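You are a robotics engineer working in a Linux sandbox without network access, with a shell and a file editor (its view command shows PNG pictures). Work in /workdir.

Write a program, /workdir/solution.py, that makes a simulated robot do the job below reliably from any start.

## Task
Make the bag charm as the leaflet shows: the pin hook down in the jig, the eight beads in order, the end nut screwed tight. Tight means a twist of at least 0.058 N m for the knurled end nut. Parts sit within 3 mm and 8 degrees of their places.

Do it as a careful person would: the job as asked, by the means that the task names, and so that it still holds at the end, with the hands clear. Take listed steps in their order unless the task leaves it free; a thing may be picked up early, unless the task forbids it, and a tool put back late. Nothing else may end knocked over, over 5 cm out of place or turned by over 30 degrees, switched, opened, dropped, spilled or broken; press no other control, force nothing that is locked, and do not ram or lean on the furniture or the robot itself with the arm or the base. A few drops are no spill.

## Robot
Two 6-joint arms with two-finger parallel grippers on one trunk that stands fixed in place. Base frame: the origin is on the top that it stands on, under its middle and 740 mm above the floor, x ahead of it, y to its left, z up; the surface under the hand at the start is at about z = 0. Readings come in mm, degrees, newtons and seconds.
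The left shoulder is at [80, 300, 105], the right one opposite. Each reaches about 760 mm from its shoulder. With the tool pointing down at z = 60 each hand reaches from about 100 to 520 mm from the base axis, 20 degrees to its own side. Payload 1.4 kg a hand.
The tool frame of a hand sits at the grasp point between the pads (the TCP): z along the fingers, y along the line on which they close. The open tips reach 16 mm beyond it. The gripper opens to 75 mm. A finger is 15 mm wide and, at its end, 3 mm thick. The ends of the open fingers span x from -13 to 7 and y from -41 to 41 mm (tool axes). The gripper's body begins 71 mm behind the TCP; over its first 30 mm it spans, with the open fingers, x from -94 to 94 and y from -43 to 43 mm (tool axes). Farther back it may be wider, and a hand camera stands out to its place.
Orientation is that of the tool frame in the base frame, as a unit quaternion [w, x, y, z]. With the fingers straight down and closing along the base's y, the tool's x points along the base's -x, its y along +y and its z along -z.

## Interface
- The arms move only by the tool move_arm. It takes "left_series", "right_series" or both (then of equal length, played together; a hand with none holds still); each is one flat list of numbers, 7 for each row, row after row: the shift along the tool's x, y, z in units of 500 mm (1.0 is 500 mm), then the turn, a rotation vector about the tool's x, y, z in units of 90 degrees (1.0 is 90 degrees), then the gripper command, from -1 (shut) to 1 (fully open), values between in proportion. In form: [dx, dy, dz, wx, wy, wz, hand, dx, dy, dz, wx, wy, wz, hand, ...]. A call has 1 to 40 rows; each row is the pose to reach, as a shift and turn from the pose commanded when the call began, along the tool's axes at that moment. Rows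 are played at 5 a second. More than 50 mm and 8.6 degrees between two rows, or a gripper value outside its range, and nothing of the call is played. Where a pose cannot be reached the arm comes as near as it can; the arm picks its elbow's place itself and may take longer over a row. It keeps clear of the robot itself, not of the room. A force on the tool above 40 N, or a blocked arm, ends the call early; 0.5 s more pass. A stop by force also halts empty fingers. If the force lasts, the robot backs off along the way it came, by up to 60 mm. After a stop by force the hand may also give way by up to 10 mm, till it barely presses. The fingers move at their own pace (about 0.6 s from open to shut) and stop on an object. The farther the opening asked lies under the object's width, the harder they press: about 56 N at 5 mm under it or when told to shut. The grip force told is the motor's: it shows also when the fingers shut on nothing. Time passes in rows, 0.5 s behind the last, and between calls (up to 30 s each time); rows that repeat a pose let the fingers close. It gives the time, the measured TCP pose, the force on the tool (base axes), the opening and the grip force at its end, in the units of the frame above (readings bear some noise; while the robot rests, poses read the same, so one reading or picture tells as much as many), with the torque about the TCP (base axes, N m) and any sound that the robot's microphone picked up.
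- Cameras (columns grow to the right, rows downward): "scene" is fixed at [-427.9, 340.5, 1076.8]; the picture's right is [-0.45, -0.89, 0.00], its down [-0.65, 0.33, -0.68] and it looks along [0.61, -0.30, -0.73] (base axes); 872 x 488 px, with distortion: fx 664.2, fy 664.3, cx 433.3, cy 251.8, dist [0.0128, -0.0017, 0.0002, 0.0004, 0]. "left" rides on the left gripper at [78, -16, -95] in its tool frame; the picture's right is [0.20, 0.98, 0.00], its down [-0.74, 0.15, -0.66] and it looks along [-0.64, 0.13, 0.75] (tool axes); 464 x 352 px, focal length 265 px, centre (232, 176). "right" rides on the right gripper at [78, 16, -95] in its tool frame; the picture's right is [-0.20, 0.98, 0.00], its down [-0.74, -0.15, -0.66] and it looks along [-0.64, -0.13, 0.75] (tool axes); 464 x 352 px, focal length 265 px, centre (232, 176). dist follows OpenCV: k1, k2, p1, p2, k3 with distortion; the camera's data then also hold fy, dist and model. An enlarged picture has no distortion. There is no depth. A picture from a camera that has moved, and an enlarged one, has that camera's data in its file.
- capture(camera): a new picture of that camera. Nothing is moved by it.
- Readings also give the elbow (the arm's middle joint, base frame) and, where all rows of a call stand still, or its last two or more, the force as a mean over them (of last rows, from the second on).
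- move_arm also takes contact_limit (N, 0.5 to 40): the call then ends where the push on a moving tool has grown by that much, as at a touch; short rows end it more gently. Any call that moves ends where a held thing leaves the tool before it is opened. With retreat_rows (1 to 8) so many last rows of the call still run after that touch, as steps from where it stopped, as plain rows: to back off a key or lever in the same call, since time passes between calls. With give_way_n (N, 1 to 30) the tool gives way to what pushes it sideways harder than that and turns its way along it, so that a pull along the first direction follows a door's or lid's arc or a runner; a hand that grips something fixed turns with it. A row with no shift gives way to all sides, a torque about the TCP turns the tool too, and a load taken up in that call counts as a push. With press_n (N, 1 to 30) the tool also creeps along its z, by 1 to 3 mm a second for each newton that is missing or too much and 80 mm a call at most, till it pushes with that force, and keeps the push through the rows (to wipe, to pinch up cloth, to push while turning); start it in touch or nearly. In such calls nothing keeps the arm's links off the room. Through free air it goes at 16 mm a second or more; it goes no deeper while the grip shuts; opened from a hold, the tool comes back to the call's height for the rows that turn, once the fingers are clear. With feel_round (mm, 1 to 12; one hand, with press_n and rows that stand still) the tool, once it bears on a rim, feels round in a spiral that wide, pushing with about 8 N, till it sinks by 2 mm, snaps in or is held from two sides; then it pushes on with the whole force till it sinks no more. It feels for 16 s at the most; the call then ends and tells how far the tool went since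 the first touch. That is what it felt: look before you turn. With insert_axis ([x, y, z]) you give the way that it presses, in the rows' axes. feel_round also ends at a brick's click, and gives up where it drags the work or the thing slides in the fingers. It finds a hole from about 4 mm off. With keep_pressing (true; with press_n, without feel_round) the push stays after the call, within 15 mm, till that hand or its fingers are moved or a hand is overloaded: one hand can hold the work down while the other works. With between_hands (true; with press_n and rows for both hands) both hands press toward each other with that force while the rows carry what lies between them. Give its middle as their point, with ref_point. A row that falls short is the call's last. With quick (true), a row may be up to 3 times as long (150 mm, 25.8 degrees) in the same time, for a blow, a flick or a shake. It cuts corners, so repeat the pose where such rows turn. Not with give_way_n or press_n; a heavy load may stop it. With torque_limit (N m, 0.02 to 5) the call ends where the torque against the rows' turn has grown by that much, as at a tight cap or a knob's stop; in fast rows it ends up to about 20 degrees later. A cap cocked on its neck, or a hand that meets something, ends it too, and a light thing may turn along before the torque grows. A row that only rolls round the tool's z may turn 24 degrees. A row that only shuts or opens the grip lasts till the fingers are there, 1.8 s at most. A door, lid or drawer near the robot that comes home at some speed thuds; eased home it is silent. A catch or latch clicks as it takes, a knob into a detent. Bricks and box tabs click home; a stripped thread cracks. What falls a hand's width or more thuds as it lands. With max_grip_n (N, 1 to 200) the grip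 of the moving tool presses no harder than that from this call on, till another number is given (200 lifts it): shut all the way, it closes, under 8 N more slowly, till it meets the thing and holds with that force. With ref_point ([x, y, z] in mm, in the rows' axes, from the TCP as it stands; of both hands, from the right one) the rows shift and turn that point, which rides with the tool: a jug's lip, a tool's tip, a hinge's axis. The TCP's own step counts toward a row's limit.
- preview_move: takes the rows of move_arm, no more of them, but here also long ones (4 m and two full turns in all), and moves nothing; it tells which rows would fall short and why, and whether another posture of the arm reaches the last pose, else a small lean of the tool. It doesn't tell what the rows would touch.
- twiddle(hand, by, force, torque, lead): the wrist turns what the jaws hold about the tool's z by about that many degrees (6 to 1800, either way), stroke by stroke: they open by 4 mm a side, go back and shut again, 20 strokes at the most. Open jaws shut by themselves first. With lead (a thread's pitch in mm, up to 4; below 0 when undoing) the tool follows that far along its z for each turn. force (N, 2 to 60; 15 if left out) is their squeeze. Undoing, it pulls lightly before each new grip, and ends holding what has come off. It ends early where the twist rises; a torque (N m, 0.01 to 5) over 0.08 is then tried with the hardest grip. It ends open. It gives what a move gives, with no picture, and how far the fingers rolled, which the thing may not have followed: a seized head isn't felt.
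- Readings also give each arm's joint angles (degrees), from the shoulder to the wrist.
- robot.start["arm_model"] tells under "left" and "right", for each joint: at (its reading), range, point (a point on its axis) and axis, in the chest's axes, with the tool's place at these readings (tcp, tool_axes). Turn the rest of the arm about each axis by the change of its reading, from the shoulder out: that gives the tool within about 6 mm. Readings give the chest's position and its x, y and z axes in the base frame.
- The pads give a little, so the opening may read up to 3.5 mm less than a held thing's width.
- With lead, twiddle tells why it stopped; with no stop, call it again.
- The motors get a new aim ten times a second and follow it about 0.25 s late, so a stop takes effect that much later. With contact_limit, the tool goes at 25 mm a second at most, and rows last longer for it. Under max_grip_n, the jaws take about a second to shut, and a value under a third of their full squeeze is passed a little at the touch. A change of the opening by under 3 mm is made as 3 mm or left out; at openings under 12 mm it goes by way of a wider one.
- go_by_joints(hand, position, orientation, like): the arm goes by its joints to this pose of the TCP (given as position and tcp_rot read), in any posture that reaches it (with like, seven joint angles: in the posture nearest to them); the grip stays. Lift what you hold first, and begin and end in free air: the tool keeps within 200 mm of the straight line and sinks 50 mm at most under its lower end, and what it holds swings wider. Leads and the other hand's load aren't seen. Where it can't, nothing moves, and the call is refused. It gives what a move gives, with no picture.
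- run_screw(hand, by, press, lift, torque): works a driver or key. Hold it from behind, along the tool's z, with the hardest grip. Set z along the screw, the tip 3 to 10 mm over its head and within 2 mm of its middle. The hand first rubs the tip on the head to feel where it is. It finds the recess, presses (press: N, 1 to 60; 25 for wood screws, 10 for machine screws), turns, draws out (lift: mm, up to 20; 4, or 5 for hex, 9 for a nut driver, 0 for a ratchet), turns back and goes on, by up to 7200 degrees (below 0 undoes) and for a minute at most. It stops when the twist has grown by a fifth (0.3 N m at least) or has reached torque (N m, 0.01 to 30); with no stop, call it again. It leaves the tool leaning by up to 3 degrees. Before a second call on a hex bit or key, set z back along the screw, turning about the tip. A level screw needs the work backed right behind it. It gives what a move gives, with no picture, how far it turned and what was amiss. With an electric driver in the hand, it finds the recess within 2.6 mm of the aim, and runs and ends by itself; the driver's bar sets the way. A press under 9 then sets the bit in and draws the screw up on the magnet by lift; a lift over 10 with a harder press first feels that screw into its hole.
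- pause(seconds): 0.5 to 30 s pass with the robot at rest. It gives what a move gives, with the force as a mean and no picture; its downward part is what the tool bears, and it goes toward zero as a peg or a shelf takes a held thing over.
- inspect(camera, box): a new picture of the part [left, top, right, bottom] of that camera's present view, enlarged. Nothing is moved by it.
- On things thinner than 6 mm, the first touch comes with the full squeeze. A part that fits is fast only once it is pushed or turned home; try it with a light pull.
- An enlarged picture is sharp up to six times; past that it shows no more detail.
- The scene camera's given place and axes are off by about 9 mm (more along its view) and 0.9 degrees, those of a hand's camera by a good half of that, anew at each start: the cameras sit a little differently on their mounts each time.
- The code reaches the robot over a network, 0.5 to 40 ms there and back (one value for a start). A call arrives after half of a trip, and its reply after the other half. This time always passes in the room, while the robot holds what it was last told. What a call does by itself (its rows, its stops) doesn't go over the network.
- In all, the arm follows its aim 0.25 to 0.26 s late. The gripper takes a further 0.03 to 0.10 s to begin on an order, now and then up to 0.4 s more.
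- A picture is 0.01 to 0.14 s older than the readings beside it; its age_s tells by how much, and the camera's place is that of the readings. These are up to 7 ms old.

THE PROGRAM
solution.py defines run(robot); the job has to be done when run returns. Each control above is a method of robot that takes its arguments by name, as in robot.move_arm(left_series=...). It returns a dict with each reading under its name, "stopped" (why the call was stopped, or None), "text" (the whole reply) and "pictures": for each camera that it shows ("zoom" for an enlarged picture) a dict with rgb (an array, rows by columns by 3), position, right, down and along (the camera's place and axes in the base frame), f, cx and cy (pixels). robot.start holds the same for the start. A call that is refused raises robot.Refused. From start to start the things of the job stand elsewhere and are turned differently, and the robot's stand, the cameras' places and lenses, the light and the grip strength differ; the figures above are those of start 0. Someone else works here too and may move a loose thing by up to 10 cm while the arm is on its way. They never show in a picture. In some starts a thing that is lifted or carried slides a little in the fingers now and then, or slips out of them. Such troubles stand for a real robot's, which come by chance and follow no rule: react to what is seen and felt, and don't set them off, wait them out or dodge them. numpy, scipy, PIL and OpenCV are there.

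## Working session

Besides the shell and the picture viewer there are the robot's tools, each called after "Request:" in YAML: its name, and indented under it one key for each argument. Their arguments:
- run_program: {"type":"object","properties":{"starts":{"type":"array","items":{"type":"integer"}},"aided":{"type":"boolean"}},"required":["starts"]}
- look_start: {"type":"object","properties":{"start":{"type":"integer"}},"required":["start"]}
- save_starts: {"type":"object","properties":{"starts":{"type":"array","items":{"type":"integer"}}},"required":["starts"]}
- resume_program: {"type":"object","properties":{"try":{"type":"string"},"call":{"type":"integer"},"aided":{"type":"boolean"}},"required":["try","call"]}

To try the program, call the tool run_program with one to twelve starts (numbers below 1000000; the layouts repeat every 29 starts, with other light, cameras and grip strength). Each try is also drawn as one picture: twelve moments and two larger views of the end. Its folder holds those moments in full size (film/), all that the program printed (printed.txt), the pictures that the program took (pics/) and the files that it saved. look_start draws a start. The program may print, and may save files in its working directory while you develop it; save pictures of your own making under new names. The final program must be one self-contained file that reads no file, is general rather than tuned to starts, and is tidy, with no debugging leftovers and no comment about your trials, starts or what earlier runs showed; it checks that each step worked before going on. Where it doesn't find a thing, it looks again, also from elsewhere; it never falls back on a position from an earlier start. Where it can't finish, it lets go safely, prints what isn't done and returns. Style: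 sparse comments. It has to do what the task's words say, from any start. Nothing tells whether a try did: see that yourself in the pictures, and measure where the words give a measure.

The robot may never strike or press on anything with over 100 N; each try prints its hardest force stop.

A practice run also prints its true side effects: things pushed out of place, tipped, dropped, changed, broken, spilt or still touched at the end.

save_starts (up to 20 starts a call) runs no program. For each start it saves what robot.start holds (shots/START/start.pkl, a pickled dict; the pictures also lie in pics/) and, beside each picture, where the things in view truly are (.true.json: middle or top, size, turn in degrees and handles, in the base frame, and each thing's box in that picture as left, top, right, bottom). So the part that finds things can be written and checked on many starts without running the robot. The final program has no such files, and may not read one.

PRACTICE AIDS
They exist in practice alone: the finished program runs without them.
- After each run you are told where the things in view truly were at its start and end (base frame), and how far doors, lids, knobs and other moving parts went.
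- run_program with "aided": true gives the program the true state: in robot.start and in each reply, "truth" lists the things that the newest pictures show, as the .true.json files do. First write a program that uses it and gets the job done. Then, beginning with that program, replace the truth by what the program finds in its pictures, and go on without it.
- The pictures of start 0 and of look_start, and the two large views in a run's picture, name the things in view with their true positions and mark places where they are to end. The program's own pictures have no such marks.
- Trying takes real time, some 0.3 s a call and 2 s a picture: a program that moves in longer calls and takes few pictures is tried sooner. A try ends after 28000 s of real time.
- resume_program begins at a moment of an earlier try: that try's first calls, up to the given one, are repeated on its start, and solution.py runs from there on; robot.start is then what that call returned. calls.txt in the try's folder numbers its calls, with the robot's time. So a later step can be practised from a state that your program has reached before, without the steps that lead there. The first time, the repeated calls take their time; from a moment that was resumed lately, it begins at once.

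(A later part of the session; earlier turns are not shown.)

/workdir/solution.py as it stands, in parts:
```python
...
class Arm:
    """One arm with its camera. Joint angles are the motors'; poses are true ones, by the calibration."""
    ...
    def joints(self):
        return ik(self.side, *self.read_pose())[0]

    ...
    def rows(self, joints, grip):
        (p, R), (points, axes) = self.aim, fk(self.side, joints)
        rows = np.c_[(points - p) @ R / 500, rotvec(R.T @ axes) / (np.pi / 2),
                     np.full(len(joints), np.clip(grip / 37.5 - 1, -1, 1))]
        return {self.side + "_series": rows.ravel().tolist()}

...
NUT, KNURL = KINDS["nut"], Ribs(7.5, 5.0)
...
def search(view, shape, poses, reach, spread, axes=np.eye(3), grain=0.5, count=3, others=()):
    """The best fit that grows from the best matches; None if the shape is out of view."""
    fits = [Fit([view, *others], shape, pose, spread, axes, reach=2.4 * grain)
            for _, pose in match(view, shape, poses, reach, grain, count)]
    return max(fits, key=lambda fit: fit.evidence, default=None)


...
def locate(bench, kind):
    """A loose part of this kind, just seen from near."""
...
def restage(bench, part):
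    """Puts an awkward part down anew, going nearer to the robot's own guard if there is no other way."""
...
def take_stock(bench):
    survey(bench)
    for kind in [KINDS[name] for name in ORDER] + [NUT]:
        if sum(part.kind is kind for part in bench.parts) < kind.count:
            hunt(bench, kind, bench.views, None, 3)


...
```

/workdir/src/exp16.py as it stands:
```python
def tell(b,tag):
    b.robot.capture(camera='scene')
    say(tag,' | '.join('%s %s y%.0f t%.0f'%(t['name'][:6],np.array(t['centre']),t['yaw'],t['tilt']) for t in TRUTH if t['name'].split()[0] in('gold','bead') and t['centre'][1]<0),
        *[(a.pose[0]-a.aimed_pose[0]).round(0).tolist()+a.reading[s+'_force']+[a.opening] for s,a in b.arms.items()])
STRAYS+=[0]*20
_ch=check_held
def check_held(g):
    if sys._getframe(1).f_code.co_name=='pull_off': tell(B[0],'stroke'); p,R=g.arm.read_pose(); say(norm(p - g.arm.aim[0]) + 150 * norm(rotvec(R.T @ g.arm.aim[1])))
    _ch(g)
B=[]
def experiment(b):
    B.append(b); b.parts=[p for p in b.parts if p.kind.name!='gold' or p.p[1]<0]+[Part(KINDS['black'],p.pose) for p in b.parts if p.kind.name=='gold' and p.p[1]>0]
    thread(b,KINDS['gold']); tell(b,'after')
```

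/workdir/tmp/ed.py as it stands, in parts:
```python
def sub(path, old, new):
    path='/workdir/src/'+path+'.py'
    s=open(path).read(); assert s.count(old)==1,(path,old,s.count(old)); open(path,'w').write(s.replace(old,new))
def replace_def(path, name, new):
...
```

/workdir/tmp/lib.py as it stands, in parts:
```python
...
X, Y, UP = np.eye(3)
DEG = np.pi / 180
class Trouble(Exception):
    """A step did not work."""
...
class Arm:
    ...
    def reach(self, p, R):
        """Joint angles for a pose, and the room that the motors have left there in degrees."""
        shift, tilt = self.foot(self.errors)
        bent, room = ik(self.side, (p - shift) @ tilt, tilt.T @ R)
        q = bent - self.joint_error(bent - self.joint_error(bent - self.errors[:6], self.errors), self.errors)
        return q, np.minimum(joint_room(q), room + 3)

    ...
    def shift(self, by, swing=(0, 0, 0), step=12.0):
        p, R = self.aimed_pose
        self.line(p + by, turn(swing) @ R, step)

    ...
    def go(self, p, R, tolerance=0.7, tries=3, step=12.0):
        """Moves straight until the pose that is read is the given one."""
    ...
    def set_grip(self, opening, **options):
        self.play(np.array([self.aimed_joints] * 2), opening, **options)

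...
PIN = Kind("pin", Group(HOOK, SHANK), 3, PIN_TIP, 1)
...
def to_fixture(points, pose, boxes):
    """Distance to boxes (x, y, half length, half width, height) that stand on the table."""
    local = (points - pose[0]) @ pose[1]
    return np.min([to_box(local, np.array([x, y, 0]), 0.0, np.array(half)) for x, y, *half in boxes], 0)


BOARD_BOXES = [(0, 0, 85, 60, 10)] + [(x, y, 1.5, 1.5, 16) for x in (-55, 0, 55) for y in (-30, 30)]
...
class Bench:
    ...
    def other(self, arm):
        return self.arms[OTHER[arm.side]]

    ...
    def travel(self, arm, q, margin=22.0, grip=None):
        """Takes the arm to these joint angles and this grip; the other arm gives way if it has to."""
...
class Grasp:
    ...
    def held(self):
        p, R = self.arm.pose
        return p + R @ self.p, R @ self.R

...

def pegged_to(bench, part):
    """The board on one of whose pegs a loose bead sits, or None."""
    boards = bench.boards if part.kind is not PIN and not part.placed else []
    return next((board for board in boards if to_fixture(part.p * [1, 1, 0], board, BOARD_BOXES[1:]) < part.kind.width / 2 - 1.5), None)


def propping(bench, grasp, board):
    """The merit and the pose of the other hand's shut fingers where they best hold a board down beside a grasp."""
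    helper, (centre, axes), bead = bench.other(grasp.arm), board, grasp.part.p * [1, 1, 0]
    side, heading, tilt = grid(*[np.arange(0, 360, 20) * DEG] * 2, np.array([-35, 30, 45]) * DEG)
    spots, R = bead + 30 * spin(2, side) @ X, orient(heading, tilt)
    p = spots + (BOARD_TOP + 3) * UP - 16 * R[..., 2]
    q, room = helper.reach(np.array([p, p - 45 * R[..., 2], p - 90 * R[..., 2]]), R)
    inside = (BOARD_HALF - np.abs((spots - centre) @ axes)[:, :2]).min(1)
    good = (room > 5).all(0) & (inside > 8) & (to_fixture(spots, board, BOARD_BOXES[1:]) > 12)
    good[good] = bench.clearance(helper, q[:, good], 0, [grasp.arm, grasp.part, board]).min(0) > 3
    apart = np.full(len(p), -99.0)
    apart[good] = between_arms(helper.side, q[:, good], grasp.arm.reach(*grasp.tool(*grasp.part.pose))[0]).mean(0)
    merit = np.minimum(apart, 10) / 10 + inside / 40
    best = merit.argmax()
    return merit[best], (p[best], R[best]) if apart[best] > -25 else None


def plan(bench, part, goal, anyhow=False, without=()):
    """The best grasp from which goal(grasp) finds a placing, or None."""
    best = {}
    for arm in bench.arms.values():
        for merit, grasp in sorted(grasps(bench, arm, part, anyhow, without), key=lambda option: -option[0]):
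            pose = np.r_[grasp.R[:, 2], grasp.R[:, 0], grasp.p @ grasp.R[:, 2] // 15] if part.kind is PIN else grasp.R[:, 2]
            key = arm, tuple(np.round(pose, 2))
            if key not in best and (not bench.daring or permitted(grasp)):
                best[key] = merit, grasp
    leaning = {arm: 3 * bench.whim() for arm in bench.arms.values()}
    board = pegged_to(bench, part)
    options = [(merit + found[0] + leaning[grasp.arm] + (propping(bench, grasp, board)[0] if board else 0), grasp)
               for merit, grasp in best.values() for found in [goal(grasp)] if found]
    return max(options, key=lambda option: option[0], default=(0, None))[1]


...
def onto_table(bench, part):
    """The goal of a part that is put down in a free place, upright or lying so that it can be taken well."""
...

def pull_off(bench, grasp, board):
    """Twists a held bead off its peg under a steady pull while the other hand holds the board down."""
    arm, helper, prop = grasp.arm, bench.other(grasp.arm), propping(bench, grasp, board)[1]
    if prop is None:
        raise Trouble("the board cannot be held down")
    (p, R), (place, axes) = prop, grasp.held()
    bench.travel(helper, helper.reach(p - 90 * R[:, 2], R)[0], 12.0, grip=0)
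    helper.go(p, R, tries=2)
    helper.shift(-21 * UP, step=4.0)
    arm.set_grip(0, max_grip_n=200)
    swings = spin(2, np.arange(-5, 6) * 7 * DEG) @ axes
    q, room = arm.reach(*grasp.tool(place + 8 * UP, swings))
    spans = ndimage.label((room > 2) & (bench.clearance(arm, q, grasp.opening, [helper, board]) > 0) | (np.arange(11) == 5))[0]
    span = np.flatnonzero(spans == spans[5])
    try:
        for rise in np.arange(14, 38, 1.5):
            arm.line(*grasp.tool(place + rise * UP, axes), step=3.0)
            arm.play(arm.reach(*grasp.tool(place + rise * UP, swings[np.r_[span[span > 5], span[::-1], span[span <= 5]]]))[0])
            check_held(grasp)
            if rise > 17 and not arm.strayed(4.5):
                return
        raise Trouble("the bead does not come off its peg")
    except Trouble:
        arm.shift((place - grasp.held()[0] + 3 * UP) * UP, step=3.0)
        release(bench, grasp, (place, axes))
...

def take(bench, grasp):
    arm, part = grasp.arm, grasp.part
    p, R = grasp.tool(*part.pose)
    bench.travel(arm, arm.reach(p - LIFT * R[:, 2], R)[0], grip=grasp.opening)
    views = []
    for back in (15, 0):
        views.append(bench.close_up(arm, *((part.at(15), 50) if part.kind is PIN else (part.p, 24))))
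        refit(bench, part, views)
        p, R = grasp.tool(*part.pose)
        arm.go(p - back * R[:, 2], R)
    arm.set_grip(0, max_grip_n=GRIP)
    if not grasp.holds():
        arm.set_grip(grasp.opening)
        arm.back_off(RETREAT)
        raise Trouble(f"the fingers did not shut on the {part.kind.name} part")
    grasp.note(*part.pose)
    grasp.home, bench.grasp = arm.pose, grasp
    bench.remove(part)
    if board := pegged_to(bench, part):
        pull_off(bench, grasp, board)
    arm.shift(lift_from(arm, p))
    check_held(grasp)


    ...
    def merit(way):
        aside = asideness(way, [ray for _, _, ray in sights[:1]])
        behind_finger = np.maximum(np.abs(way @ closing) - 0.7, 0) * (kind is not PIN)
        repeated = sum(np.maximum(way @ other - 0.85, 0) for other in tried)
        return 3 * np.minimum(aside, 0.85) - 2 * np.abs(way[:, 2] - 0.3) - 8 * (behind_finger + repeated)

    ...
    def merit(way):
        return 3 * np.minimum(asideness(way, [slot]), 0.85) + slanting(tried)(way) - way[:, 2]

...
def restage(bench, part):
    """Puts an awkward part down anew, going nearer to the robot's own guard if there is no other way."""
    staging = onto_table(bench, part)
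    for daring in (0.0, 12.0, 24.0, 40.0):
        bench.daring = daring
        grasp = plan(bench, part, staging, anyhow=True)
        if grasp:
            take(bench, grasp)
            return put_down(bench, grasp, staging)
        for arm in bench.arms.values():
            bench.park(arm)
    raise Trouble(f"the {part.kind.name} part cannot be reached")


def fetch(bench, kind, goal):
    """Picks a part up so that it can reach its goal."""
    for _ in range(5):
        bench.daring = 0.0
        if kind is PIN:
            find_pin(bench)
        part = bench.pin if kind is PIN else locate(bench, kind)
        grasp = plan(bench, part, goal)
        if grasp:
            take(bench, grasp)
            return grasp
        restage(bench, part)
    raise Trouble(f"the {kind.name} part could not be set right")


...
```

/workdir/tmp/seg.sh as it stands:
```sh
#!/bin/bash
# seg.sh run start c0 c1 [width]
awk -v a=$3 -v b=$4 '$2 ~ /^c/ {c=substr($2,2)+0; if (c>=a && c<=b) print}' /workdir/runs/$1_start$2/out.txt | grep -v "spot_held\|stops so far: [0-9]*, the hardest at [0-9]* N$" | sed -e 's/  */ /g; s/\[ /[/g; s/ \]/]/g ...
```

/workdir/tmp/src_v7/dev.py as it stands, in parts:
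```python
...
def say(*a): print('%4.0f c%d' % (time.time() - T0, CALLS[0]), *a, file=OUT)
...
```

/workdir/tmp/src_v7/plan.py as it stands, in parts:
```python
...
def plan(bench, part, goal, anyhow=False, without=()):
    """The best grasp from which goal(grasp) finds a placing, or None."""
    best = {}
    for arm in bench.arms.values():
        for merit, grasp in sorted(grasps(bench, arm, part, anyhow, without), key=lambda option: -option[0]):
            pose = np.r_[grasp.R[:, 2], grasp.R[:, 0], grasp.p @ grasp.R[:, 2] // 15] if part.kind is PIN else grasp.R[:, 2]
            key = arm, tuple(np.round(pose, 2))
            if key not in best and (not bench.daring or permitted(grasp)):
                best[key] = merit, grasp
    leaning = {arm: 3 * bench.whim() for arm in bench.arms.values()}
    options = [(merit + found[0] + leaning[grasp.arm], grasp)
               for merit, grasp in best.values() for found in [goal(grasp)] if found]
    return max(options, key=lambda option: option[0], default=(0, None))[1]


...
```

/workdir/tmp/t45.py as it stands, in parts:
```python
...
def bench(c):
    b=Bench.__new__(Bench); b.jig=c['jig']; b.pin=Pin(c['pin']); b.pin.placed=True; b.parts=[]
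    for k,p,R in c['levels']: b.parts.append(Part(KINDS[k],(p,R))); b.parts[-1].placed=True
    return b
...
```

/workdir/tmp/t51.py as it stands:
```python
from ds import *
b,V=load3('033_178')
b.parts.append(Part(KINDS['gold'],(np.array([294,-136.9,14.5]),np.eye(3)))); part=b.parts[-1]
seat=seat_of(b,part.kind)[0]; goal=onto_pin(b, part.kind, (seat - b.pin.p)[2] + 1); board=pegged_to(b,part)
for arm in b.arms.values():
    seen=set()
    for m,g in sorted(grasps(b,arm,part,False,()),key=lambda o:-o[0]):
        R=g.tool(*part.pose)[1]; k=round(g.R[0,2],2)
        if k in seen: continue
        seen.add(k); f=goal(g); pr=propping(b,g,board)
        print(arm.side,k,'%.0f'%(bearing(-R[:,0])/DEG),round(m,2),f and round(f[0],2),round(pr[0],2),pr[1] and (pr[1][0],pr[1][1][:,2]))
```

```bash
cd /workdir; PYTHONPATH=tmp python - <<'EOF'
from ed import *
sub('plan','''    board = pegged_to(bench, part)
    options = [(merit + found[0] + leaning[grasp.arm] + (propping(bench, grasp, board)[0] if board else 0), grasp)
''','''    options = [(merit + found[0] + leaning[grasp.arm], grasp)
''')
sub('plan','''    return merit[best], (p[best], R[best]) if apart[best] > -25 else None''','''    return (merit[best], p[best], R[best]) if apart[best] > -25 else None''')
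sub('plan','''where they best hold a board down beside a grasp."""''','''that hold a board down beside a grasp; or None."""''')
replace_def('plan','pegged_to','''def pegged_to(bench, part):
    """The board on one of whose pegs a loose bead sits, or None."""
    for board in bench.boards if part.kind is not PIN else ():
        if to_fixture(part.p * [1, 1, 0], board, BOARD_BOXES[1:]) < part.kind.width / 2 - 2.5:
            return board
    return None
''')
sub('job','''def pull_off(bench, grasp, board):''','''def pull_off(bench, grasp, board, p, R):''')
sub('job','''while the other hand holds the board down."""
    arm, helper, prop = grasp.arm, bench.other(grasp.arm), propping(bench, grasp, board)[1]
    if prop is None:
        raise Trouble("the board cannot be held down")
    (p, R), (place, axes) = prop, grasp.held()
    bench.travel(helper, helper.reach(p - 90 * R[:, 2], R)[0], 12.0, grip=0)
    helper.go(p, R, tries=2)
    helper.shift(-21 * UP, step=4.0)
    arm.set_grip(0, max_grip_n=200)
''','''while the other hand, at this pose, holds the board down."""
    arm, helper, (place, axes) = grasp.arm, bench.other(grasp.arm), grasp.held()
''')
sub('job','''    try:
        for rise in np.arange(14, 38, 1.5):''','''    try:
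        bench.travel(helper, helper.reach(p - 90 * R[:, 2], R)[0], 12.0, grip=0)
        helper.go(p, R, tries=2)
        helper.shift(-21 * UP, step=4.0)
        arm.set_grip(0, max_grip_n=200)
        for rise in np.arange(14, 38, 1.5):''')
sub('job','''def take(bench, grasp):
    arm, part = grasp.arm, grasp.part
''','''def take(bench, grasp, board=None):
    """Picks a part up; from a board's peg if that board is given."""
    arm, part, prop = grasp.arm, grasp.part, board and propping(bench, grasp, board)
''')
sub('job','''    if board := pegged_to(bench, part):
        pull_off(bench, grasp, board)
''','''    if prop:
        pull_off(bench, grasp, board, *prop[1:])
''')
sub('job','''    staging = onto_table(bench, part)
    for daring in (0.0, 12.0, 24.0, 40.0):
        bench.daring = daring
        grasp = plan(bench, part, staging, anyhow=True)
        if grasp:
            take(bench, grasp)
''','''    staging, board = onto_table(bench, part), pegged_to(bench, part)
    goal = (lambda grasp: staging(grasp) and propping(bench, grasp, board)) if board else staging
    for daring in (0.0, 12.0, 24.0, 40.0):
        bench.daring = daring
        grasp = plan(bench, part, goal, anyhow=not board)
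        if grasp:
            take(bench, grasp, board)
''')
sub('job','''        grasp = plan(bench, part, goal)
        if grasp:
            take(bench, grasp)
            return grasp
''','''        grasp = not pegged_to(bench, part) and plan(bench, part, goal)
        if grasp:
            take(bench, grasp)
            return grasp
''')
EOF
python tmp/resume.py 032_178 stand_pin1 src/full.py src/exp16.py
```

```text
032_start178 call 172
```

Request:
resume_program:
  try: "032_start178"
  call: 172
  aided: true

```text
start 178: the program ran to its end; ended at 336 s after 111 calls; force stops 0; side effects: none; picture: runs/038_start178/film.png
truly, at the start (base frame, mm): charm pin middle [428.0, -34.0, 22.0], turned -2.0 degrees; gold disc bead middle [241.0, 207.0, 5.0], turned -151.0 degrees; teal barrel bead middle [405.0, 166.0, 10.0], turned 170.0 degrees; white round bead middle [203.0, 403.0, 9.0], turned 9.0 degrees; large orange bead middle [134.0, -11.0, 12.0], turned 4.0 degrees; white round bead middle [373.0, 95.0, 9.0], turned 38.0 degrees; purple cube bead middle [172.0, 104.0, 9.0], turned 148.0 degrees; teal barrel bead middle [304.0, 300.0, 20.0], turned -38.0 degrees; gold disc bead middle [291.0, -139.0, 16.0], turned -95.0 degrees; knurled end nut middle [251.0, 47.0, 8.0], turned 66.0 degrees; bead board middle [345.0, 335.0, 8.0], turned -88.0 degrees; black barrel bead middle [315.0, 334.0, 20.0], turned -88.0 degrees; green cube bead middle [373.0, 391.0, 19.0], turned -88.0 degrees; leaflet middle [614.0, 163.0, 133.0], turned -91.0 degrees; pink round bead middle [345.0, -79.0, 19.0], turned -82.0 degrees; bead board middle [316.0, -83.0, 8.0], turned -82.0 degrees
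truly, at the end (base frame, mm): charm pin middle [280.0, 150.0, 93.0], turned -90.0 degrees; gold disc bead middle [241.0, 207.0, 5.0], turned -151.0 degrees; teal barrel bead middle [405.0, 166.0, 10.0], turned 170.0 degrees; white round bead middle [203.0, 403.0, 9.0], turned 9.0 degrees; large orange bead middle [134.0, -11.0, 12.0], turned 4.0 degrees; white round bead middle [373.0, 95.0, 9.0], turned 38.0 degrees; purple cube bead middle [172.0, 104.0, 9.0], turned 148.0 degrees; teal barrel bead middle [304.0, 300.0, 20.0], turned -38.0 degrees; gold disc bead middle [280.0, 150.0, 42.0], turned -110.0 degrees; knurled end nut middle [251.0, 47.0, 8.0], turned 66.0 degrees; black barrel bead middle [315.0, 334.0, 20.0], turned -88.0 degrees; pink round bead middle [308.0, -67.0, 19.0], turned -55.0 degrees; bead board middle [345.0, 335.0, 8.0], turned -88.0 degrees; bead board middle [283.0, -83.0, 8.0], turned -59.0 degrees; pin rest middle [429.0, -37.0, 13.0], turned -91.0 degrees; green cube bead middle [373.0, 391.0, 19.0], turned -88.0 degrees
```

```bash
cd /workdir; tmp/seg.sh 038 178 0 999 200 | grep -v "measure\|align" | head -60
```

```text
 0 c172 STEP thread gold
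 3 c174 examine(gold@[293.4 -137.6 15.2] z[0. 0. 1.]) -> True
 3 c174 handy_way(left [320.46 518.55 0.] gold@[293.8 -136.8 14.5] z[0. 0. 1.]) -> ([0.77 0.64 -0.],1.00)
 3 c174 handy_way(right [170. -109.47 0.] gold@[293.8 -136.8 14.5] z[0. 0. 1.]) -> ([0.5 0.87 -0.],1.00)
 12 c174 plan(gold@[293.8 -136.8 14.5] z[0. 0. 1.]) -> grasp(right hp[-1.5 0. 14.] axis[0.64 0. -0.77] open34)
 22 c176 refit(gold@[293.8 -136.8 14.5] z[0. 0. 1.] (v1)) -> None
 24 c179 go right [295.1 -156.8 37.7] err [0.5 0.2 0.3] F [2.5, 0.0, 0.4] open 34.1
 24 c180 refit(gold@[294.3 -139.3 14.5] z[0. 0. 1.] (v1,v2)) -> None
 27 c183 go right [294.7 -145.7 24.7] err [-0.8 0.5 0.2] F [-2.8, -1.6, 2.8] open 34.3
 29 c184 shut right 25 -> 17.7
 41 c187 go left [306.9 -99.7 24.3] err [-0.5 0.8 1.3] F [-2.9, 7.9, 11.7] open 0.0
 47 c189 shut right 200 -> 17.4
 59 c192 stroke gold d [292. -148. 16.] y-113 t1 | bead b [304. -90. 8.] y-72 t0 [10.0, -20.0, 22.0, -0.2, 0.8, 9.6, 0.0] [-0.0, -8.0, -11.0, -4.2, 0.5, -5.6, 16.4]
 59 c192 25.507473889114014
 70 c195 stroke gold d [288. -147. 17.] y-112 t1 | bead b [280. -88. 9.] y-52 t1 [10.0, -20.0, 22.0, -0.2, 0.8, 9.6, 0.0] [-3.0, -7.0, -11.0, -3.6, 0.0, -5.8, 16.4]
 70 c195 25.10205496978145
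 80 c198 stroke gold d [289. -148. 18.] y-111 t2 | bead b [286. -89. 9.] y-57 t1 [10.0, -20.0, 22.0, -0.2, 0.8, 9.6, 0.0] [-3.0, -8.0, -11.0, -5.0, 1.5, -6.8, 16.4]
 80 c198 25.858204298851724
 90 c201 stroke gold d [287. -147. 20.] y-111 t3 | bead b [283. -88. 10.] y-56 t2 [10.0, -20.0, 22.0, -0.2, 0.8, 9.6, 0.0] [-4.0, -8.0, -12.0, -4.6, -0.3, -5.8, 16.4]
 90 c201 26.863939229063035
 99 c204 stroke gold d [288. -147. 20.] y-111 t3 | bead b [284. -88. 10.] y-57 t2 [10.0, -20.0, 22.0, -0.2, 0.8, 9.6, 0.0] [-3.0, -8.0, -12.0, -4.2, 0.5, -5.4, 16.4]
 99 c204 26.780620207550704
 108 c207 stroke gold d [289. -148. 21.] y-111 t3 | bead b [285. -89. 11.] y-57 t3 [10.0, -20.0, 22.0, -0.2, 0.8, 9.6, 0.0] [-2.0, -8.0, -12.0, -4.6, 0.0, -6.1, 16.4]
 108 c207 27.532169807758834
 118 c210 stroke gold d [289. -148. 22.] y-110 t3 | bead b [285. -89. 11.] y-57 t3 [10.0, -20.0, 22.0, -0.2, 0.8, 9.6, 0.0] [-2.0, -8.0, -13.0, -5.4, 0.3, -6.0, 16.4]
 118 c210 27.731388562606625
 127 c213 stroke gold d [289. -148. 25.] y-111 t3 | bead b [285. -89. 12.] y-57 t4 [10.0, -20.0, 22.0, -0.2, 0.8, 9.6, 0.0] [-2.0, -8.0, -12.0, -3.2, 0.6, -5.2, 16.4]
 127 c213 27.350082161818406
 135 c216 stroke gold d [289. -148. 25.] y-110 t3 | bead b [285. -89. 13.] y-57 t4 [10.0, -20.0, 22.0, -0.2, 0.8, 9.6, 0.0] [-2.0, -8.0, -13.0, -0.5, -0.9, -5.6, 16.4]
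 135 c216 27.518946807010103
 144 c219 stroke gold d [289. -148. 27.] y-110 t2 | bead b [285. -89. 14.] y-57 t5 [10.0, -20.0, 22.0, -0.2, 0.8, 9.6, 0.0] [-2.0, -8.0, -12.0, -5.7, -0.6, -3.9, 16.4]
 144 c219 25.849871656766535
 153 c222 stroke gold d [291. -138. 42.] y-110 t3 | bead b [283. -83. 8.] y-59 t0 [10.0, -20.0, 22.0, -0.2, 0.8, 9.6, 0.0] [-0.0, -1.0, -0.0, -3.4, 2.0, 0.2, 16.4]
 153 c222 1.646015472465224
 159 c226 take(grasp(right hp[-1.5 0. 14.] axis[0.64 0. -0.77] open34) ([316.86 -81.89 -0.02],arr)) -> None
 169 c227 park(left [0.38 -0.16 2.45 0.98 -0.61 1.42]) -> None
 171 c228 carry(grasp(right hp[-2.7 -0.4 13.2] axis[0.65 -0. -0.76] open34)) -> (arr,[170. -109.47 6.78])
 174 c230 go right [173. -113.9 19.2] err [-0.8 0.5 0.7] F [-0.4, -0.3, -0.7] open 16.4
 175 c233 put_down(grasp(right hp[-2.7 -0.4 13.2] axis[0.65 -0. -0.76] open34)) -> None
 175 c233 restage(gold@[293.8 -136.8 14.5] z[0. 0. 1.]) -> None
 178 c236 examine(gold@[170. -109.5 6.8] z[-0.05 0.09 0.99]) -> True
 182 c236 plan(gold@[168.3 -106.5 4.5] z[-0. 0. 1.]) -> grasp(left hp[1.4 0. 14.8] axis[-0.5 0. -0.87] open34)
 185 c237 park(right [-1.5 0.44 1.52 0.98 -0.46 -1.32]) -> None
 189 c240 refit(gold@[168.3 -106.5 4.5] z[-0. 0. 1.] (v4)) -> None
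 191 c243 go left [155.3 -104.4 31.] err [-0.3 -0. -0.7] F [-0.2, -0.3, 0.1] open 34.1
 192 c244 refit(gold@[168.8 -106.9 4.5] z[-0. 0. 1.] (v4,v5)) -> None
 193 c247 go left [158. -105.5 21.5] err [-0.3 -0.7 -0.4] F [-0.7, 1.9, 0.1] open 34.1
 194 c248 shut left 25 -> 16.6
 196 c249 take(grasp(left hp[1.4 0. 14.8] axis[-0.5 0. -0.87] open34)) -> None
 200 c250 carry(grasp(left hp[1.2 0.9 14.3] axis[-0.5 0. -0.87] open34)) -> (arr,[281.03 152.17 96.05])
 204 c253 go left [275.8 155.3 209.5] err [0.8 0.3 0.2] F [-1.4, 0.1, -2.1] open 16.6
 212 c257 go left [274.8 156.5 210.4] err [0.1 0.3 0.3] F [-1.1, 1.5, -2.0] open 16.6
 215 c261 go left [274. 155.9 210.5] err [0.2 -0.2 0.2] F [1.7, 0.3, 0.5] open 16.6
 219 c266 go left [274.6 156.6 203.6] err [1.1 -0.4 0.2] F [-1.5, 1.5, -3.1] open 16.6
 222 c270 go left [274.2 156.5 203.4] err [-0.4 0.4 0.2] F [-0.9, 0.0, -1.1] open 16.6
 225 c273 go left [274. 156.2 192.1] err [-1. 0.5 -0.2] F [1.0, -0.5, 0.5] open 16.6
 227 c274 go left [274. 156.2 181.1] err [0.5 0.2 0.2] F [1.6, -1.9, 2.4] open 16.6
 227 c274 lower(grasp(left hp[-0.2 1.3 15.7] axis[-0.5 0.01 -0.87] open34) ([281.03 152.18 178.55],[281.03 152.18 167.55]) arr) -> True
 228 c276 beside_pin(grasp(left hp[-0.2 1.3 15.7] axis[-0.5 0.01 -0.87] open34)) -> False
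 232 c277 go left [274. 156.2 109.6] err [0.7 -1.4 0.9] F [0.1, 0.1, 0.7] open 16.6
```

```bash
cd /workdir; PYTHONPATH=tmp python - <<'EOF'
from ed import *
sub('plan','np.array([-35, 30, 45]) * DEG','np.array([-35, -30, 30]) * DEG')
sub('plan','if apart[best] > -25','if apart[best] > -30')
sub('job','np.arange(14, 38, 1.5)','np.arange(14, 44, 1.5)')
EOF
./build.sh tmp/lib.py; cd tmp; export OMP_NUM_THREADS=1 OPENBLAS_NUM_THREADS=1; sed -i 's/round(pr\[0\],2),pr\[1\] and (pr\[1\]\[0\],pr\[1\]\[1\]\[:,2\]))/pr and (round(pr[0],2),pr[1],pr[2][:,2]))/' t51.py; python t51.py | grep array; cd ..; python tmp/resume.py 032_178 stand_pin1 src/full.py src/exp16.py
```

```text
left 0.57 50 2.27 0.07 (np.float64(-2.46), array([ 315.39, -165.22,   26.11]), array([ 0.1 ,  0.56, -0.82]))
left 0.5 50 2.26 0.17 (np.float64(-2.46), array([ 315.39, -165.22,   26.11]), array([ 0.1 ,  0.56, -0.82]))
left 0.42 50 2.25 0.13 (np.float64(-2.51), array([ 315.39, -165.22,   26.11]), array([ 0.1 ,  0.56, -0.82]))
left 0.34 50 2.24 None (np.float64(-2.51), array([ 315.39, -165.22,   26.11]), array([ 0.1 ,  0.56, -0.82]))
right 0.57 -80 2.47 None (np.float64(-1.93), array([293.38, -99.41,  26.11]), array([-0.29, -0.5 , -0.82]))
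right 0.64 -80 2.45 None (np.float64(-1.1), array([293.38, -99.41,  26.11]), array([-0.29, -0.5 , -0.82]))
right -0.64 70 2.24 0.27 (np.float64(-1.55), array([293.38, -99.41,  26.11]), array([-0.29, -0.5 , -0.82]))
032_start178 call 172
```

Request:
resume_program:
  try: "032_start178"
  call: 172
  aided: true

```text
start 178: the program ran to its end; ended at 334 s after 111 calls; force stops 0; side effects: none; picture: runs/039_start178/film.png
truly, at the start (base frame, mm): charm pin middle [428.0, -34.0, 22.0], turned -2.0 degrees; gold disc bead middle [241.0, 207.0, 5.0], turned -151.0 degrees; teal barrel bead middle [405.0, 166.0, 10.0], turned 170.0 degrees; white round bead middle [203.0, 403.0, 9.0], turned 9.0 degrees; large orange bead middle [134.0, -11.0, 12.0], turned 4.0 degrees; white round bead middle [373.0, 95.0, 9.0], turned 38.0 degrees; purple cube bead middle [172.0, 104.0, 9.0], turned 148.0 degrees; teal barrel bead middle [304.0, 300.0, 20.0], turned -38.0 degrees; gold disc bead middle [291.0, -139.0, 16.0], turned -95.0 degrees; knurled end nut middle [251.0, 47.0, 8.0], turned 66.0 degrees; bead board middle [345.0, 335.0, 8.0], turned -88.0 degrees; black barrel bead middle [315.0, 334.0, 20.0], turned -88.0 degrees; green cube bead middle [373.0, 391.0, 19.0], turned -88.0 degrees; leaflet middle [614.0, 163.0, 133.0], turned -91.0 degrees; pink round bead middle [345.0, -79.0, 19.0], turned -82.0 degrees; bead board middle [316.0, -83.0, 8.0], turned -82.0 degrees
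truly, at the end (base frame, mm): charm pin middle [280.0, 150.0, 93.0], turned -90.0 degrees; gold disc bead middle [241.0, 207.0, 5.0], turned -151.0 degrees; teal barrel bead middle [405.0, 166.0, 10.0], turned 170.0 degrees; white round bead middle [203.0, 403.0, 9.0], turned 9.0 degrees; large orange bead middle [134.0, -11.0, 12.0], turned 4.0 degrees; white round bead middle [373.0, 95.0, 9.0], turned 38.0 degrees; purple cube bead middle [172.0, 104.0, 9.0], turned 148.0 degrees; teal barrel bead middle [304.0, 300.0, 20.0], turned -38.0 degrees; gold disc bead middle [280.0, 150.0, 42.0], turned -110.0 degrees; knurled end nut middle [251.0, 47.0, 8.0], turned 66.0 degrees; black barrel bead middle [315.0, 334.0, 20.0], turned -88.0 degrees; bead board middle [345.0, 335.0, 8.0], turned -88.0 degrees; pink round bead middle [349.0, -98.0, 19.0], turned -87.0 degrees; bead board middle [319.0, -99.0, 8.0], turned -87.0 degrees; pin rest middle [429.0, -37.0, 13.0], turned -91.0 degrees; green cube bead middle [373.0, 391.0, 19.0], turned -88.0 degrees
```

```bash
cd /workdir; tmp/seg.sh 039 178 0 999 200 | grep  "stroke\|plan\|MISH\|TROUB\|TEXT" | head -24
```

```text
 10 c174 plan(gold@[293.8 -136.7 14.5] z[0. 0. 1.]) -> grasp(right hp[-1.5 0. 14.] axis[0.64 0. -0.77] open34)
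 52 c191 stroke gold d [292. -148. 18.] y-101 t3 | bead b [321. -94. 9.] y-86 t1 [-1.0, 1.0, 20.0, 2.0, 13.3, 26.2, 0.0] [0.0, -7.0, -10.0, 1.3, -4.3, -4.9, 16.4]
 62 c194 stroke gold d [292. -149. 19.] y-102 t4 | bead b [320. -95. 10.] y-86 t1 [-1.0, 1.0, 20.0, 2.0, 13.3, 26.2, 0.0] [-0.0, -8.0, -10.0, -2.8, -2.7, -3.2, 16.4]
 71 c197 stroke gold d [292. -149. 20.] y-102 t3 | bead b [320. -96. 10.] y-86 t1 [-1.0, 1.0, 20.0, 2.0, 13.3, 26.2, 0.0] [-0.0, -8.0, -11.0, -4.2, -3.0, -5.7, 16.4]
 81 c200 stroke gold d [291. -150. 20.] y-101 t3 | bead b [320. -96. 10.] y-86 t2 [-1.0, 1.0, 20.0, 2.0, 13.3, 26.2, 0.0] [-1.0, -9.0, -11.0, -2.4, -3.6, -4.9, 16.4]
 90 c203 stroke gold d [291. -150. 21.] y-101 t3 | bead b [320. -97. 11.] y-87 t2 [-1.0, 1.0, 20.0, 2.0, 13.3, 26.2, 0.0] [-1.0, -9.0, -11.0, -3.5, 0.2, -8.3, 16.4]
 101 c206 stroke gold d [291. -151. 22.] y-101 t3 | bead b [320. -98. 11.] y-87 t2 [-1.0, 1.0, 20.0, 2.0, 13.3, 26.2, 0.0] [-1.0, -10.0, -12.0, -3.1, -2.8, -5.0, 16.4]
 110 c209 stroke gold d [291. -151. 23.] y-101 t3 | bead b [320. -98. 11.] y-87 t2 [-1.0, 1.0, 20.0, 2.0, 13.3, 26.2, 0.0] [-1.0, -10.0, -13.0, -4.3, -2.3, -6.0, 16.4]
 119 c212 stroke gold d [290. -151. 24.] y-101 t3 | bead b [320. -99. 12.] y-87 t3 [-1.0, 1.0, 20.0, 2.0, 13.3, 26.2, 0.0] [-1.0, -10.0, -13.0, -2.2, -5.0, -5.8, 16.4]
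 128 c215 stroke gold d [291. -152. 25.] y-101 t4 | bead b [320. -99. 12.] y-87 t3 [-1.0, 1.0, 20.0, 2.0, 13.3, 26.2, 0.0] [-1.0, -11.0, -14.0, -3.9, -3.1, -6.8, 16.4]
 137 c218 stroke gold d [291. -152. 26.] y-101 t4 | bead b [320. -100. 12.] y-87 t3 [-1.0, 1.0, 20.0, 2.0, 13.3, 26.2, 0.0] [-1.0, -11.0, -14.0, -3.3, -1.7, -6.3, 16.4]
 147 c221 stroke gold d [291. -153. 27.] y-101 t4 | bead b [320. -100. 13.] y-87 t3 [-1.0, 1.0, 20.0, 2.0, 13.3, 26.2, 0.0] [-2.0, -11.0, -15.0, -4.2, -1.5, -6.8, 16.4]
 155 c224 stroke gold d [291. -139. 45.] y-102 t2 | bead b [319. -101. 8.] y-87 t0 [-1.0, 1.0, 20.0, 2.0, 13.3, 26.2, 0.0] [-1.0, 0.0, 0.0, -4.1, 0.8, 0.3, 16.4]
 177 c237 plan(gold@[169.1 -106.8 4.5] z[0. 0. 1.]) -> grasp(left hp[1.4 0. 14.8] axis[-0.5 0. -0.87] open34)
```

```bash
cd /workdir
cat > src/exp17.py <<'EOF'
_mp=Arm.may_pass
N=[0]
def may_pass(self,joints,grip):
    count = min(int(np.abs(joints[0] - self.aimed_joints).max() / (6 * DEG)), 30)
    lead = np.linspace(self.aimed_joints, joints[0], count + 2)[1:-1]
    text = self.robot.preview_move(**self.rows(np.r_[lead, joints], grip))["text"]
    short = re.search(r"fall short: row ([\d, ]+)", text); N[0]+=1
    if N[0]<60: say('PREVIEW',self.side,len(lead),(joints[2%len(joints)]/DEG).round(0),text[:420])
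    return not short or int(short[1].split(",")[-1]) <= len(lead)
Arm.may_pass=may_pass
def experiment(b):
    take_stock(b)
    part=locate(b,NUT); restage(b,part)
EOF
./build.sh solution.py src/dev.py src/full.py src/exp17.py
```

```text
(no output)
```

Request:
run_program:
  starts: [182]
  aided: true

```text
start 182: the program ran to its end; ended at 146 s after 199 calls; force stops 0; side effects: none; picture: runs/040_start182/film.png
truly, at the start (base frame, mm): charm pin middle [328.0, -303.0, 22.0], turned 0.0 degrees; gold disc bead middle [304.0, -134.0, 5.0], turned 22.0 degrees; teal barrel bead middle [251.0, -154.0, 10.0], turned -70.0 degrees; white round bead middle [389.0, 20.0, 9.0], turned -146.0 degrees; large orange bead middle [91.0, -158.0, 12.0], turned 115.0 degrees; white round bead middle [101.0, -88.0, 9.0], turned -111.0 degrees; purple cube bead middle [90.0, -44.0, 9.0], turned 175.0 degrees; teal barrel bead middle [107.0, 33.0, 10.0], turned -175.0 degrees; gold disc bead middle [366.0, -118.0, 5.0], turned 90.0 degrees; knurled end nut middle [22.0, -197.0, 8.0], turned 11.0 degrees; pin rest middle [329.0, -306.0, 13.0], turned -90.0 degrees; leaflet middle [550.0, -214.0, 133.0], turned -94.0 degrees; pink round bead middle [235.0, -290.0, 19.0], turned -90.0 degrees; bead board middle [205.0, -290.0, 8.0], turned -90.0 degrees; sealed bead jar middle [630.0, 290.0, 40.0], turned -81.0 degrees; green cube bead middle [235.0, 145.0, 19.0], turned -90.0 degrees
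truly, at the end (base frame, mm): charm pin middle [328.0, -303.0, 22.0], turned 0.0 degrees; white round bead middle [389.0, 20.0, 9.0], turned -146.0 degrees; large orange bead middle [91.0, -158.0, 12.0], turned 115.0 degrees; white round bead middle [101.0, -88.0, 9.0], turned -111.0 degrees; purple cube bead middle [90.0, -44.0, 9.0], turned 175.0 degrees; teal barrel bead middle [107.0, 33.0, 10.0], turned -175.0 degrees; knurled end nut middle [22.0, -197.0, 8.0], turned 11.0 degrees; pink round bead middle [235.0, -290.0, 19.0], turned -90.0 degrees; bead board middle [205.0, -290.0, 8.0], turned -90.0 degrees; pin rest middle [329.0, -306.0, 13.0], turned -90.0 degrees; green cube bead middle [235.0, 145.0, 19.0], turned -90.0 degrees; bead board middle [205.0, 90.0, 8.0], turned -90.0 degrees
FAILED the nut part cannot be reached
```

```bash
cd /workdir; tmp/seg.sh 040 182 0 999 480 | grep -v "permitted\|jig " | cut -c1-480 | head -34
```

```text
 0 c0 STEP take_stock
 2 c1 park(left) -> None
 4 c2 park(right) -> None
 9 c11 park(right) -> None
 38 c67 park(left) -> None
 70 c121 park(right) -> None
 151 c157 hunt(nut [29] None 3) -> nut@[24.2 -197.5 7.6] z[-0. -0. 1.]
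 152 c158 TRUTH 
 152 c158 checkpoint take_stock0
 155 c159 park(right [-1.36 0.56 1.05 1.42 0.38 1.2]) -> None
 160 c161 examine(nut@[24.2 -197.5 7.6] z[-0. -0. 1.]) -> True
 160 c161 handy_way(left [371.77 120. 0.] nut@[22.6 -197.4 7.6] z[-0. 0. 1.]) -> ([0.87 -0.5 -0.],1.00)
 160 c161 handy_way(right [259.17 -467.12 0.] nut@[22.6 -197.4 7.6] z[-0. 0. 1.]) -> ([0.77 -0.64 -0.],1.00)
 161 c161 plan(nut@[22.6 -197.4 7.6] z[-0. 0. 1.]) -> None
 166 c162 park(left) -> None
 168 c163 park(right) -> None
 170 c164 PREVIEW right 30 [126. 14. 131. 69. 5. -9.] right hand would fall short: row 27, 28, 29, 30, 31, 32, 33, 34 (row 27: the arm would meet the robot's body; short by 14.0 mm and 6.0 degrees; another posture of the arm reaches the last pose)
 171 c165 PREVIEW right 30 [126. 14. 130. 69. 5. -9.] right hand would fall short: row 27, 28, 29, 30, 31, 32, 33, 34 (row 27: the arm would meet the robot's body; short by 13.0 mm and 5.0 degrees; another posture of the arm reaches the last pose)
 171 c166 PREVIEW right 30 [125. 9. 133. 66. 5. -10.] right hand would fall short: row 27, 28, 29, 30, 31, 32, 33, 34 (row 27: the arm would meet the robot's body; short by 11.0 mm and 4.0 degrees; another posture of the arm reaches the last pose)
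 172 c167 PREVIEW right 30 [124. 3. 136. 64. 4. -12.] right hand would fall short: row 27, 28, 29, 30, 31, 32, 33, 34 (row 27: the arm would meet the robot's body; short by 7.0 mm and 3.0 degrees; another posture of the arm reaches the last pose)
 172 c168 PREVIEW right 30 [125. 9. 133. 67. 5. -10.] right hand would fall short: row 27, 28, 29, 30, 31, 32, 33, 34 (row 27: the arm would meet the robot's body; short by 10.0 mm and 4.0 degrees; another posture of the arm reaches the last pose)
 173 c169 PREVIEW right 30 [124. 3. 136. 65. 4. -12.] right hand would fall short: row 27, 28, 29, 30, 31, 32, 33, 34 (row 27: the arm would meet the robot's body; short by 7.0 mm and 3.0 degrees; another posture of the arm reaches the last pose)
 173 c170 PREVIEW right 30 [130. 8. 134. 67. 7. -14.] right hand would fall short: row 26, 27, 28, 29, 30, 31, 32, 33, 34 (row 26: the arm would meet the robot's body; short by 6.0 mm and 3.0 degrees; another posture of the arm reaches the last pose)
 173 c171 PREVIEW right 30 [131. 7. 134. 67. 7. -14.] right hand would fall short: row 26, 27, 28, 29, 30, 31, 32, 33, 34 (row 26: the arm would meet the robot's body; short by 6.0 mm and 3.0 degrees; another posture of the arm reaches the last pose)
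 173 c172 PREVIEW right 30 [130. 2. 136. 65. 6. -16.] right hand would fall short: row 27, 28, 29, 30, 31, 32, 33, 34 (row 27: joint 6 at its end (1 is at the shoulder); short by 10.0 mm and 209.0 degrees; another posture of the arm reaches the last pose)
 173 c172 plan(nut@[22.6 -197.4 7.6] z[-0. 0. 1.]) -> None
 173 c172 park(left) -> None
 173 c172 park(right) -> None
 176 c173 PREVIEW right 30 [126. 14. 131. 69. 5. -9.] right hand would fall short: row 27, 28, 29, 30, 31, 32, 33, 34 (row 27: the arm would meet the robot's body; short by 14.0 mm and 6.0 degrees; another posture of the arm reaches the last pose)
 177 c174 PREVIEW right 30 [126. 14. 130. 69. 5. -9.] right hand would fall short: row 27, 28, 29, 30, 31, 32, 33, 34 (row 27: the arm would meet the robot's body; short by 13.0 mm and 5.0 degrees; another posture of the arm reaches the last pose)
 177 c175 PREVIEW right 30 [125. 9. 133. 66. 5. -10.] right hand would fall short: row 27, 28, 29, 30, 31, 32, 33, 34 (row 27: the arm would meet the robot's body; short by 11.0 mm and 4.0 degrees; another posture of the arm reaches the last pose)
 178 c176 PREVIEW right 30 [124. 3. 136. 64. 4. -12.] right hand would fall short: row 27, 28, 29, 30, 31, 32, 33, 34 (row 27: the arm would meet the robot's body; short by 7.0 mm and 3.0 degrees; another posture of the arm reaches the last pose)
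 178 c177 PREVIEW right 30 [125. 9. 133. 67. 5. -10.] right hand would fall short: row 27, 28, 29, 30, 31, 32, 33, 34 (row 27: the arm would meet the robot's body; short by 10.0 mm and 4.0 degrees; another posture of the arm reaches the last pose)
 178 c178 PREVIEW right 30 [124. 3. 136. 65. 4. -12.] right hand would fall short: row 27, 28, 29, 30, 31, 32, 33, 34 (row 27: the arm would meet the robot's body; short by 7.0 mm and 3.0 degrees; another posture of the arm reaches the last pose)
```

```bash
cd /workdir; grep PREVIEW runs/040_start182/out.txt | sed -e 's/  */ /g; s/right hand would fall short://; s/another posture.*//; s/the arm would meet//' | cut -c9-150 | sed -n '10,45p'; sed -n 90,156p src/kin.py
```

```text
3 PREVIEW right 30 [126. 14. 131. 69. 5. -9.]  row 27, 28, 29, 30, 31, 32, 33, 34 (row 27:  the robot's body; short by 14.0 mm and 6.0 degrees
4 PREVIEW right 30 [126. 14. 130. 69. 5. -9.]  row 27, 28, 29, 30, 31, 32, 33, 34 (row 27:  the robot's body; short by 13.0 mm and 5.0 degrees
5 PREVIEW right 30 [125. 9. 133. 66. 5. -10.]  row 27, 28, 29, 30, 31, 32, 33, 34 (row 27:  the robot's body; short by 11.0 mm and 4.0 degrees
6 PREVIEW right 30 [124. 3. 136. 64. 4. -12.]  row 27, 28, 29, 30, 31, 32, 33, 34 (row 27:  the robot's body; short by 7.0 mm and 3.0 degrees;
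7 PREVIEW right 30 [125. 9. 133. 67. 5. -10.]  row 27, 28, 29, 30, 31, 32, 33, 34 (row 27:  the robot's body; short by 10.0 mm and 4.0 degrees
8 PREVIEW right 30 [124. 3. 136. 65. 4. -12.]  row 27, 28, 29, 30, 31, 32, 33, 34 (row 27:  the robot's body; short by 7.0 mm and 3.0 degrees;
9 PREVIEW right 30 [130. 8. 134. 67. 7. -14.]  row 26, 27, 28, 29, 30, 31, 32, 33, 34 (row 26:  the robot's body; short by 6.0 mm and 3.0 degr
0 PREVIEW right 30 [131. 7. 134. 67. 7. -14.]  row 26, 27, 28, 29, 30, 31, 32, 33, 34 (row 26:  the robot's body; short by 6.0 mm and 3.0 degr
1 PREVIEW right 30 [130. 2. 136. 65. 6. -16.]  row 27, 28, 29, 30, 31, 32, 33, 34 (row 27: joint 6 at its end (1 is at the shoulder); short by
2 PREVIEW right 30 [123. -2. 139. 62. 3. -13.]  row 28, 29, 30, 31, 32, 33, 34 (row 28:  the robot's body; short by 16.0 mm and 7.0 degrees; 
3 PREVIEW right 30 [123. -2. 138. 63. 3. -13.]  row 28, 29, 30, 31, 32, 33, 34 (row 28:  the robot's body; short by 16.0 mm and 7.0 degrees; 
4 PREVIEW right 30 [127. -9. 141. 61. 4. -19.]  row 27, 32, 33, 34 (row 27: joint 6 at its end (1 is at the shoulder); short by 9.0 mm and 209
5 PREVIEW right 30 [126. 14. 131. 69. 5. -9.]  row 27, 28, 29, 30, 31, 32, 33, 34 (row 27:  the robot's body; short by 14.0 mm and 6.0 degrees
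6 PREVIEW right 30 [126. 14. 130. 69. 5. -9.]  row 27, 28, 29, 30, 31, 32, 33, 34 (row 27:  the robot's body; short by 13.0 mm and 5.0 degrees
7 PREVIEW right 30 [125. 9. 133. 66. 5. -10.]  row 27, 28, 29, 30, 31, 32, 33, 34 (row 27:  the robot's body; short by 11.0 mm and 4.0 degrees
8 PREVIEW right 30 [124. 3. 136. 64. 4. -12.]  row 27, 28, 29, 30, 31, 32, 33, 34 (row 27:  the robot's body; short by 7.0 mm and 3.0 degrees;
9 PREVIEW right 30 [125. 9. 133. 67. 5. -10.]  row 27, 28, 29, 30, 31, 32, 33, 34 (row 27:  the robot's body; short by 10.0 mm and 4.0 degrees
0 PREVIEW right 30 [124. 3. 136. 65. 4. -12.]  row 27, 28, 29, 30, 31, 32, 33, 34 (row 27:  the robot's body; short by 7.0 mm and 3.0 degrees;
1 PREVIEW right 30 [130. 8. 134. 67. 7. -14.]  row 26, 27, 28, 29, 30, 31, 32, 33, 34 (row 26:  the robot's body; short by 6.0 mm and 3.0 degr
2 PREVIEW right 30 [131. 7. 134. 67. 7. -14.]  row 26, 27, 28, 29, 30, 31, 32, 33, 34 (row 26:  the robot's body; short by 6.0 mm and 3.0 degr
3 PREVIEW right 30 [130. 2. 136. 65. 6. -16.]  row 27, 28, 29, 30, 31, 32, 33, 34 (row 27: joint 6 at its end (1 is at the shoulder); short by
4 PREVIEW right 30 [123. -2. 139. 62. 3. -13.]  row 28, 29, 30, 31, 32, 33, 34 (row 28:  the robot's body; short by 16.0 mm and 7.0 degrees; 
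5 PREVIEW right 30 [123. -2. 138. 63. 3. -13.]  row 28, 29, 30, 31, 32, 33, 34 (row 28:  the robot's body; short by 16.0 mm and 7.0 degrees; 
6 PREVIEW right 30 [127. -9. 142. 61. 4. -19.]  row 27, 32, 33, 34 (row 27: joint 6 at its end (1 is at the shoulder); short by 9.0 mm and 209
7 PREVIEW right 30 [127. -9. 141. 61. 4. -19.]  row 27, 32, 33, 34 (row 27: joint 6 at its end (1 is at the shoulder); short by 9.0 mm and 209
8 PREVIEW right 30 [123. -8. 140. 61. 2. -14.]  row 29, 30, 31, 32, 33, 34 (row 29:  the robot's body; short by 15.0 mm and 352.0 degrees; 
9 PREVIEW right 30 [123. -8. 140. 61. 2. -14.]  row 29, 32, 33, 34 (row 29:  the robot's body; short by 13.0 mm and 353.0 degrees; 

# -------------------------------------------------------------- kinematics

UPPER_ARM = np.array([0, 0, 264.0])
FOREARM = np.array([245.0, 0, 60])
WRIST = np.array([0, 0, -74.0])
HAND = np.array([-44, 0, -166.3])


def shoulder(side):
    return np.array([60.0, 300.0 * SIDE[side], 105.0])


def chain(side, q):
    """Shoulder, elbow, wrist, wrist centre and TCP, and the tool's axes."""
    q = np.moveaxis(np.asarray(q, float), -1, 0)
    R = spin(2, q[0])
    points = [shoulder(side) + R @ (20 * X)]
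    for pitch, link in ((q[1], UPPER_ARM), (q[2] - np.pi / 2, FOREARM), (q[3] - np.pi / 2, WRIST)):
        R = R @ spin(1, pitch)
        points.append(points[-1] + R @ link)
    R = R @ spin(0, -q[4]) @ spin(2, -q[5])
    points.append(points[-1] + R @ HAND)
    return np.stack(points, -2), R @ DOWN


def fk(side, q):
    points, R = chain(side, q)
    return points[..., 4, :], R


def ik(side, p, R):
    """Joint angles for a pose, and their least distance from a limit in degrees."""
    R = R @ DOWN
    c = p - R @ HAND - shoulder(side)
    yaw = bearing(c)
    M = spin(2, -yaw) @ R
    pitch = np.arctan2(M[..., 0, 2], M[..., 2, 2])
    x = norm(c[..., :2]) - 20 - WRIST[2] * np.sin(pitch)
    z = c[..., 2] - WRIST[2] * np.cos(pitch)
    upper, fore = norm(UPPER_ARM), norm(FOREARM)
    stretch = (x * x + z * z - upper ** 2 - fore ** 2) / (2 * upper * fore)
    bend = np.arccos(np.clip(stretch, -1, 1))
    lean = np.arctan2(x, z) - np.arctan2(fore * np.sin(bend), upper + fore * np.cos(bend))
    elbow = bend + np.arctan2(FOREARM[2], FOREARM[0])
    q = np.stack([yaw, lean, elbow, pitch + np.pi - lean - elbow,
                  np.arcsin(np.clip(M[..., 1, 2], -1, 1)), -np.arctan2(M[..., 1, 0], M[..., 1, 1])], -1)
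    return q, joint_room(q)


def joint_room(q):
    low, high = np.array([[-148, -88, 24, -88, -88, -118], [148, 118, 175, 88, 88, 118]])
    return np.minimum(q / DEG - low, high - q / DEG).min(-1)


def gravity_load(side, q):
    """Rough torque of the arm's weight about each joint, in N m."""
    points, R = chain(side, q)
    q = np.asarray(q)
    across = spin(2, q[..., 0]) @ Y
    wrist_axis = -spin(2, q[..., 0]) @ spin(1, q[..., 1:4].sum(-1) - np.pi) @ X
    axes = [across, across, across, wrist_axis, R[..., 2]]
    P = np.moveaxis(points, -2, 0)
    masses = [(1.4, (P[0] + P[1]) / 2), (1.0, (P[1] + P[2]) / 2), (0.45, (P[2] + P[3]) / 2),
              (0.4, P[3] + R @ [0, 0, 20]), (0.6, P[3] + R @ [8, 0, 90])]
    load = [sum(m * np.sum(np.cross(c - P[min(j, 3)], -UP) * axes[j], -1) for m, c in masses[j:])
            for j in range(5)]
```

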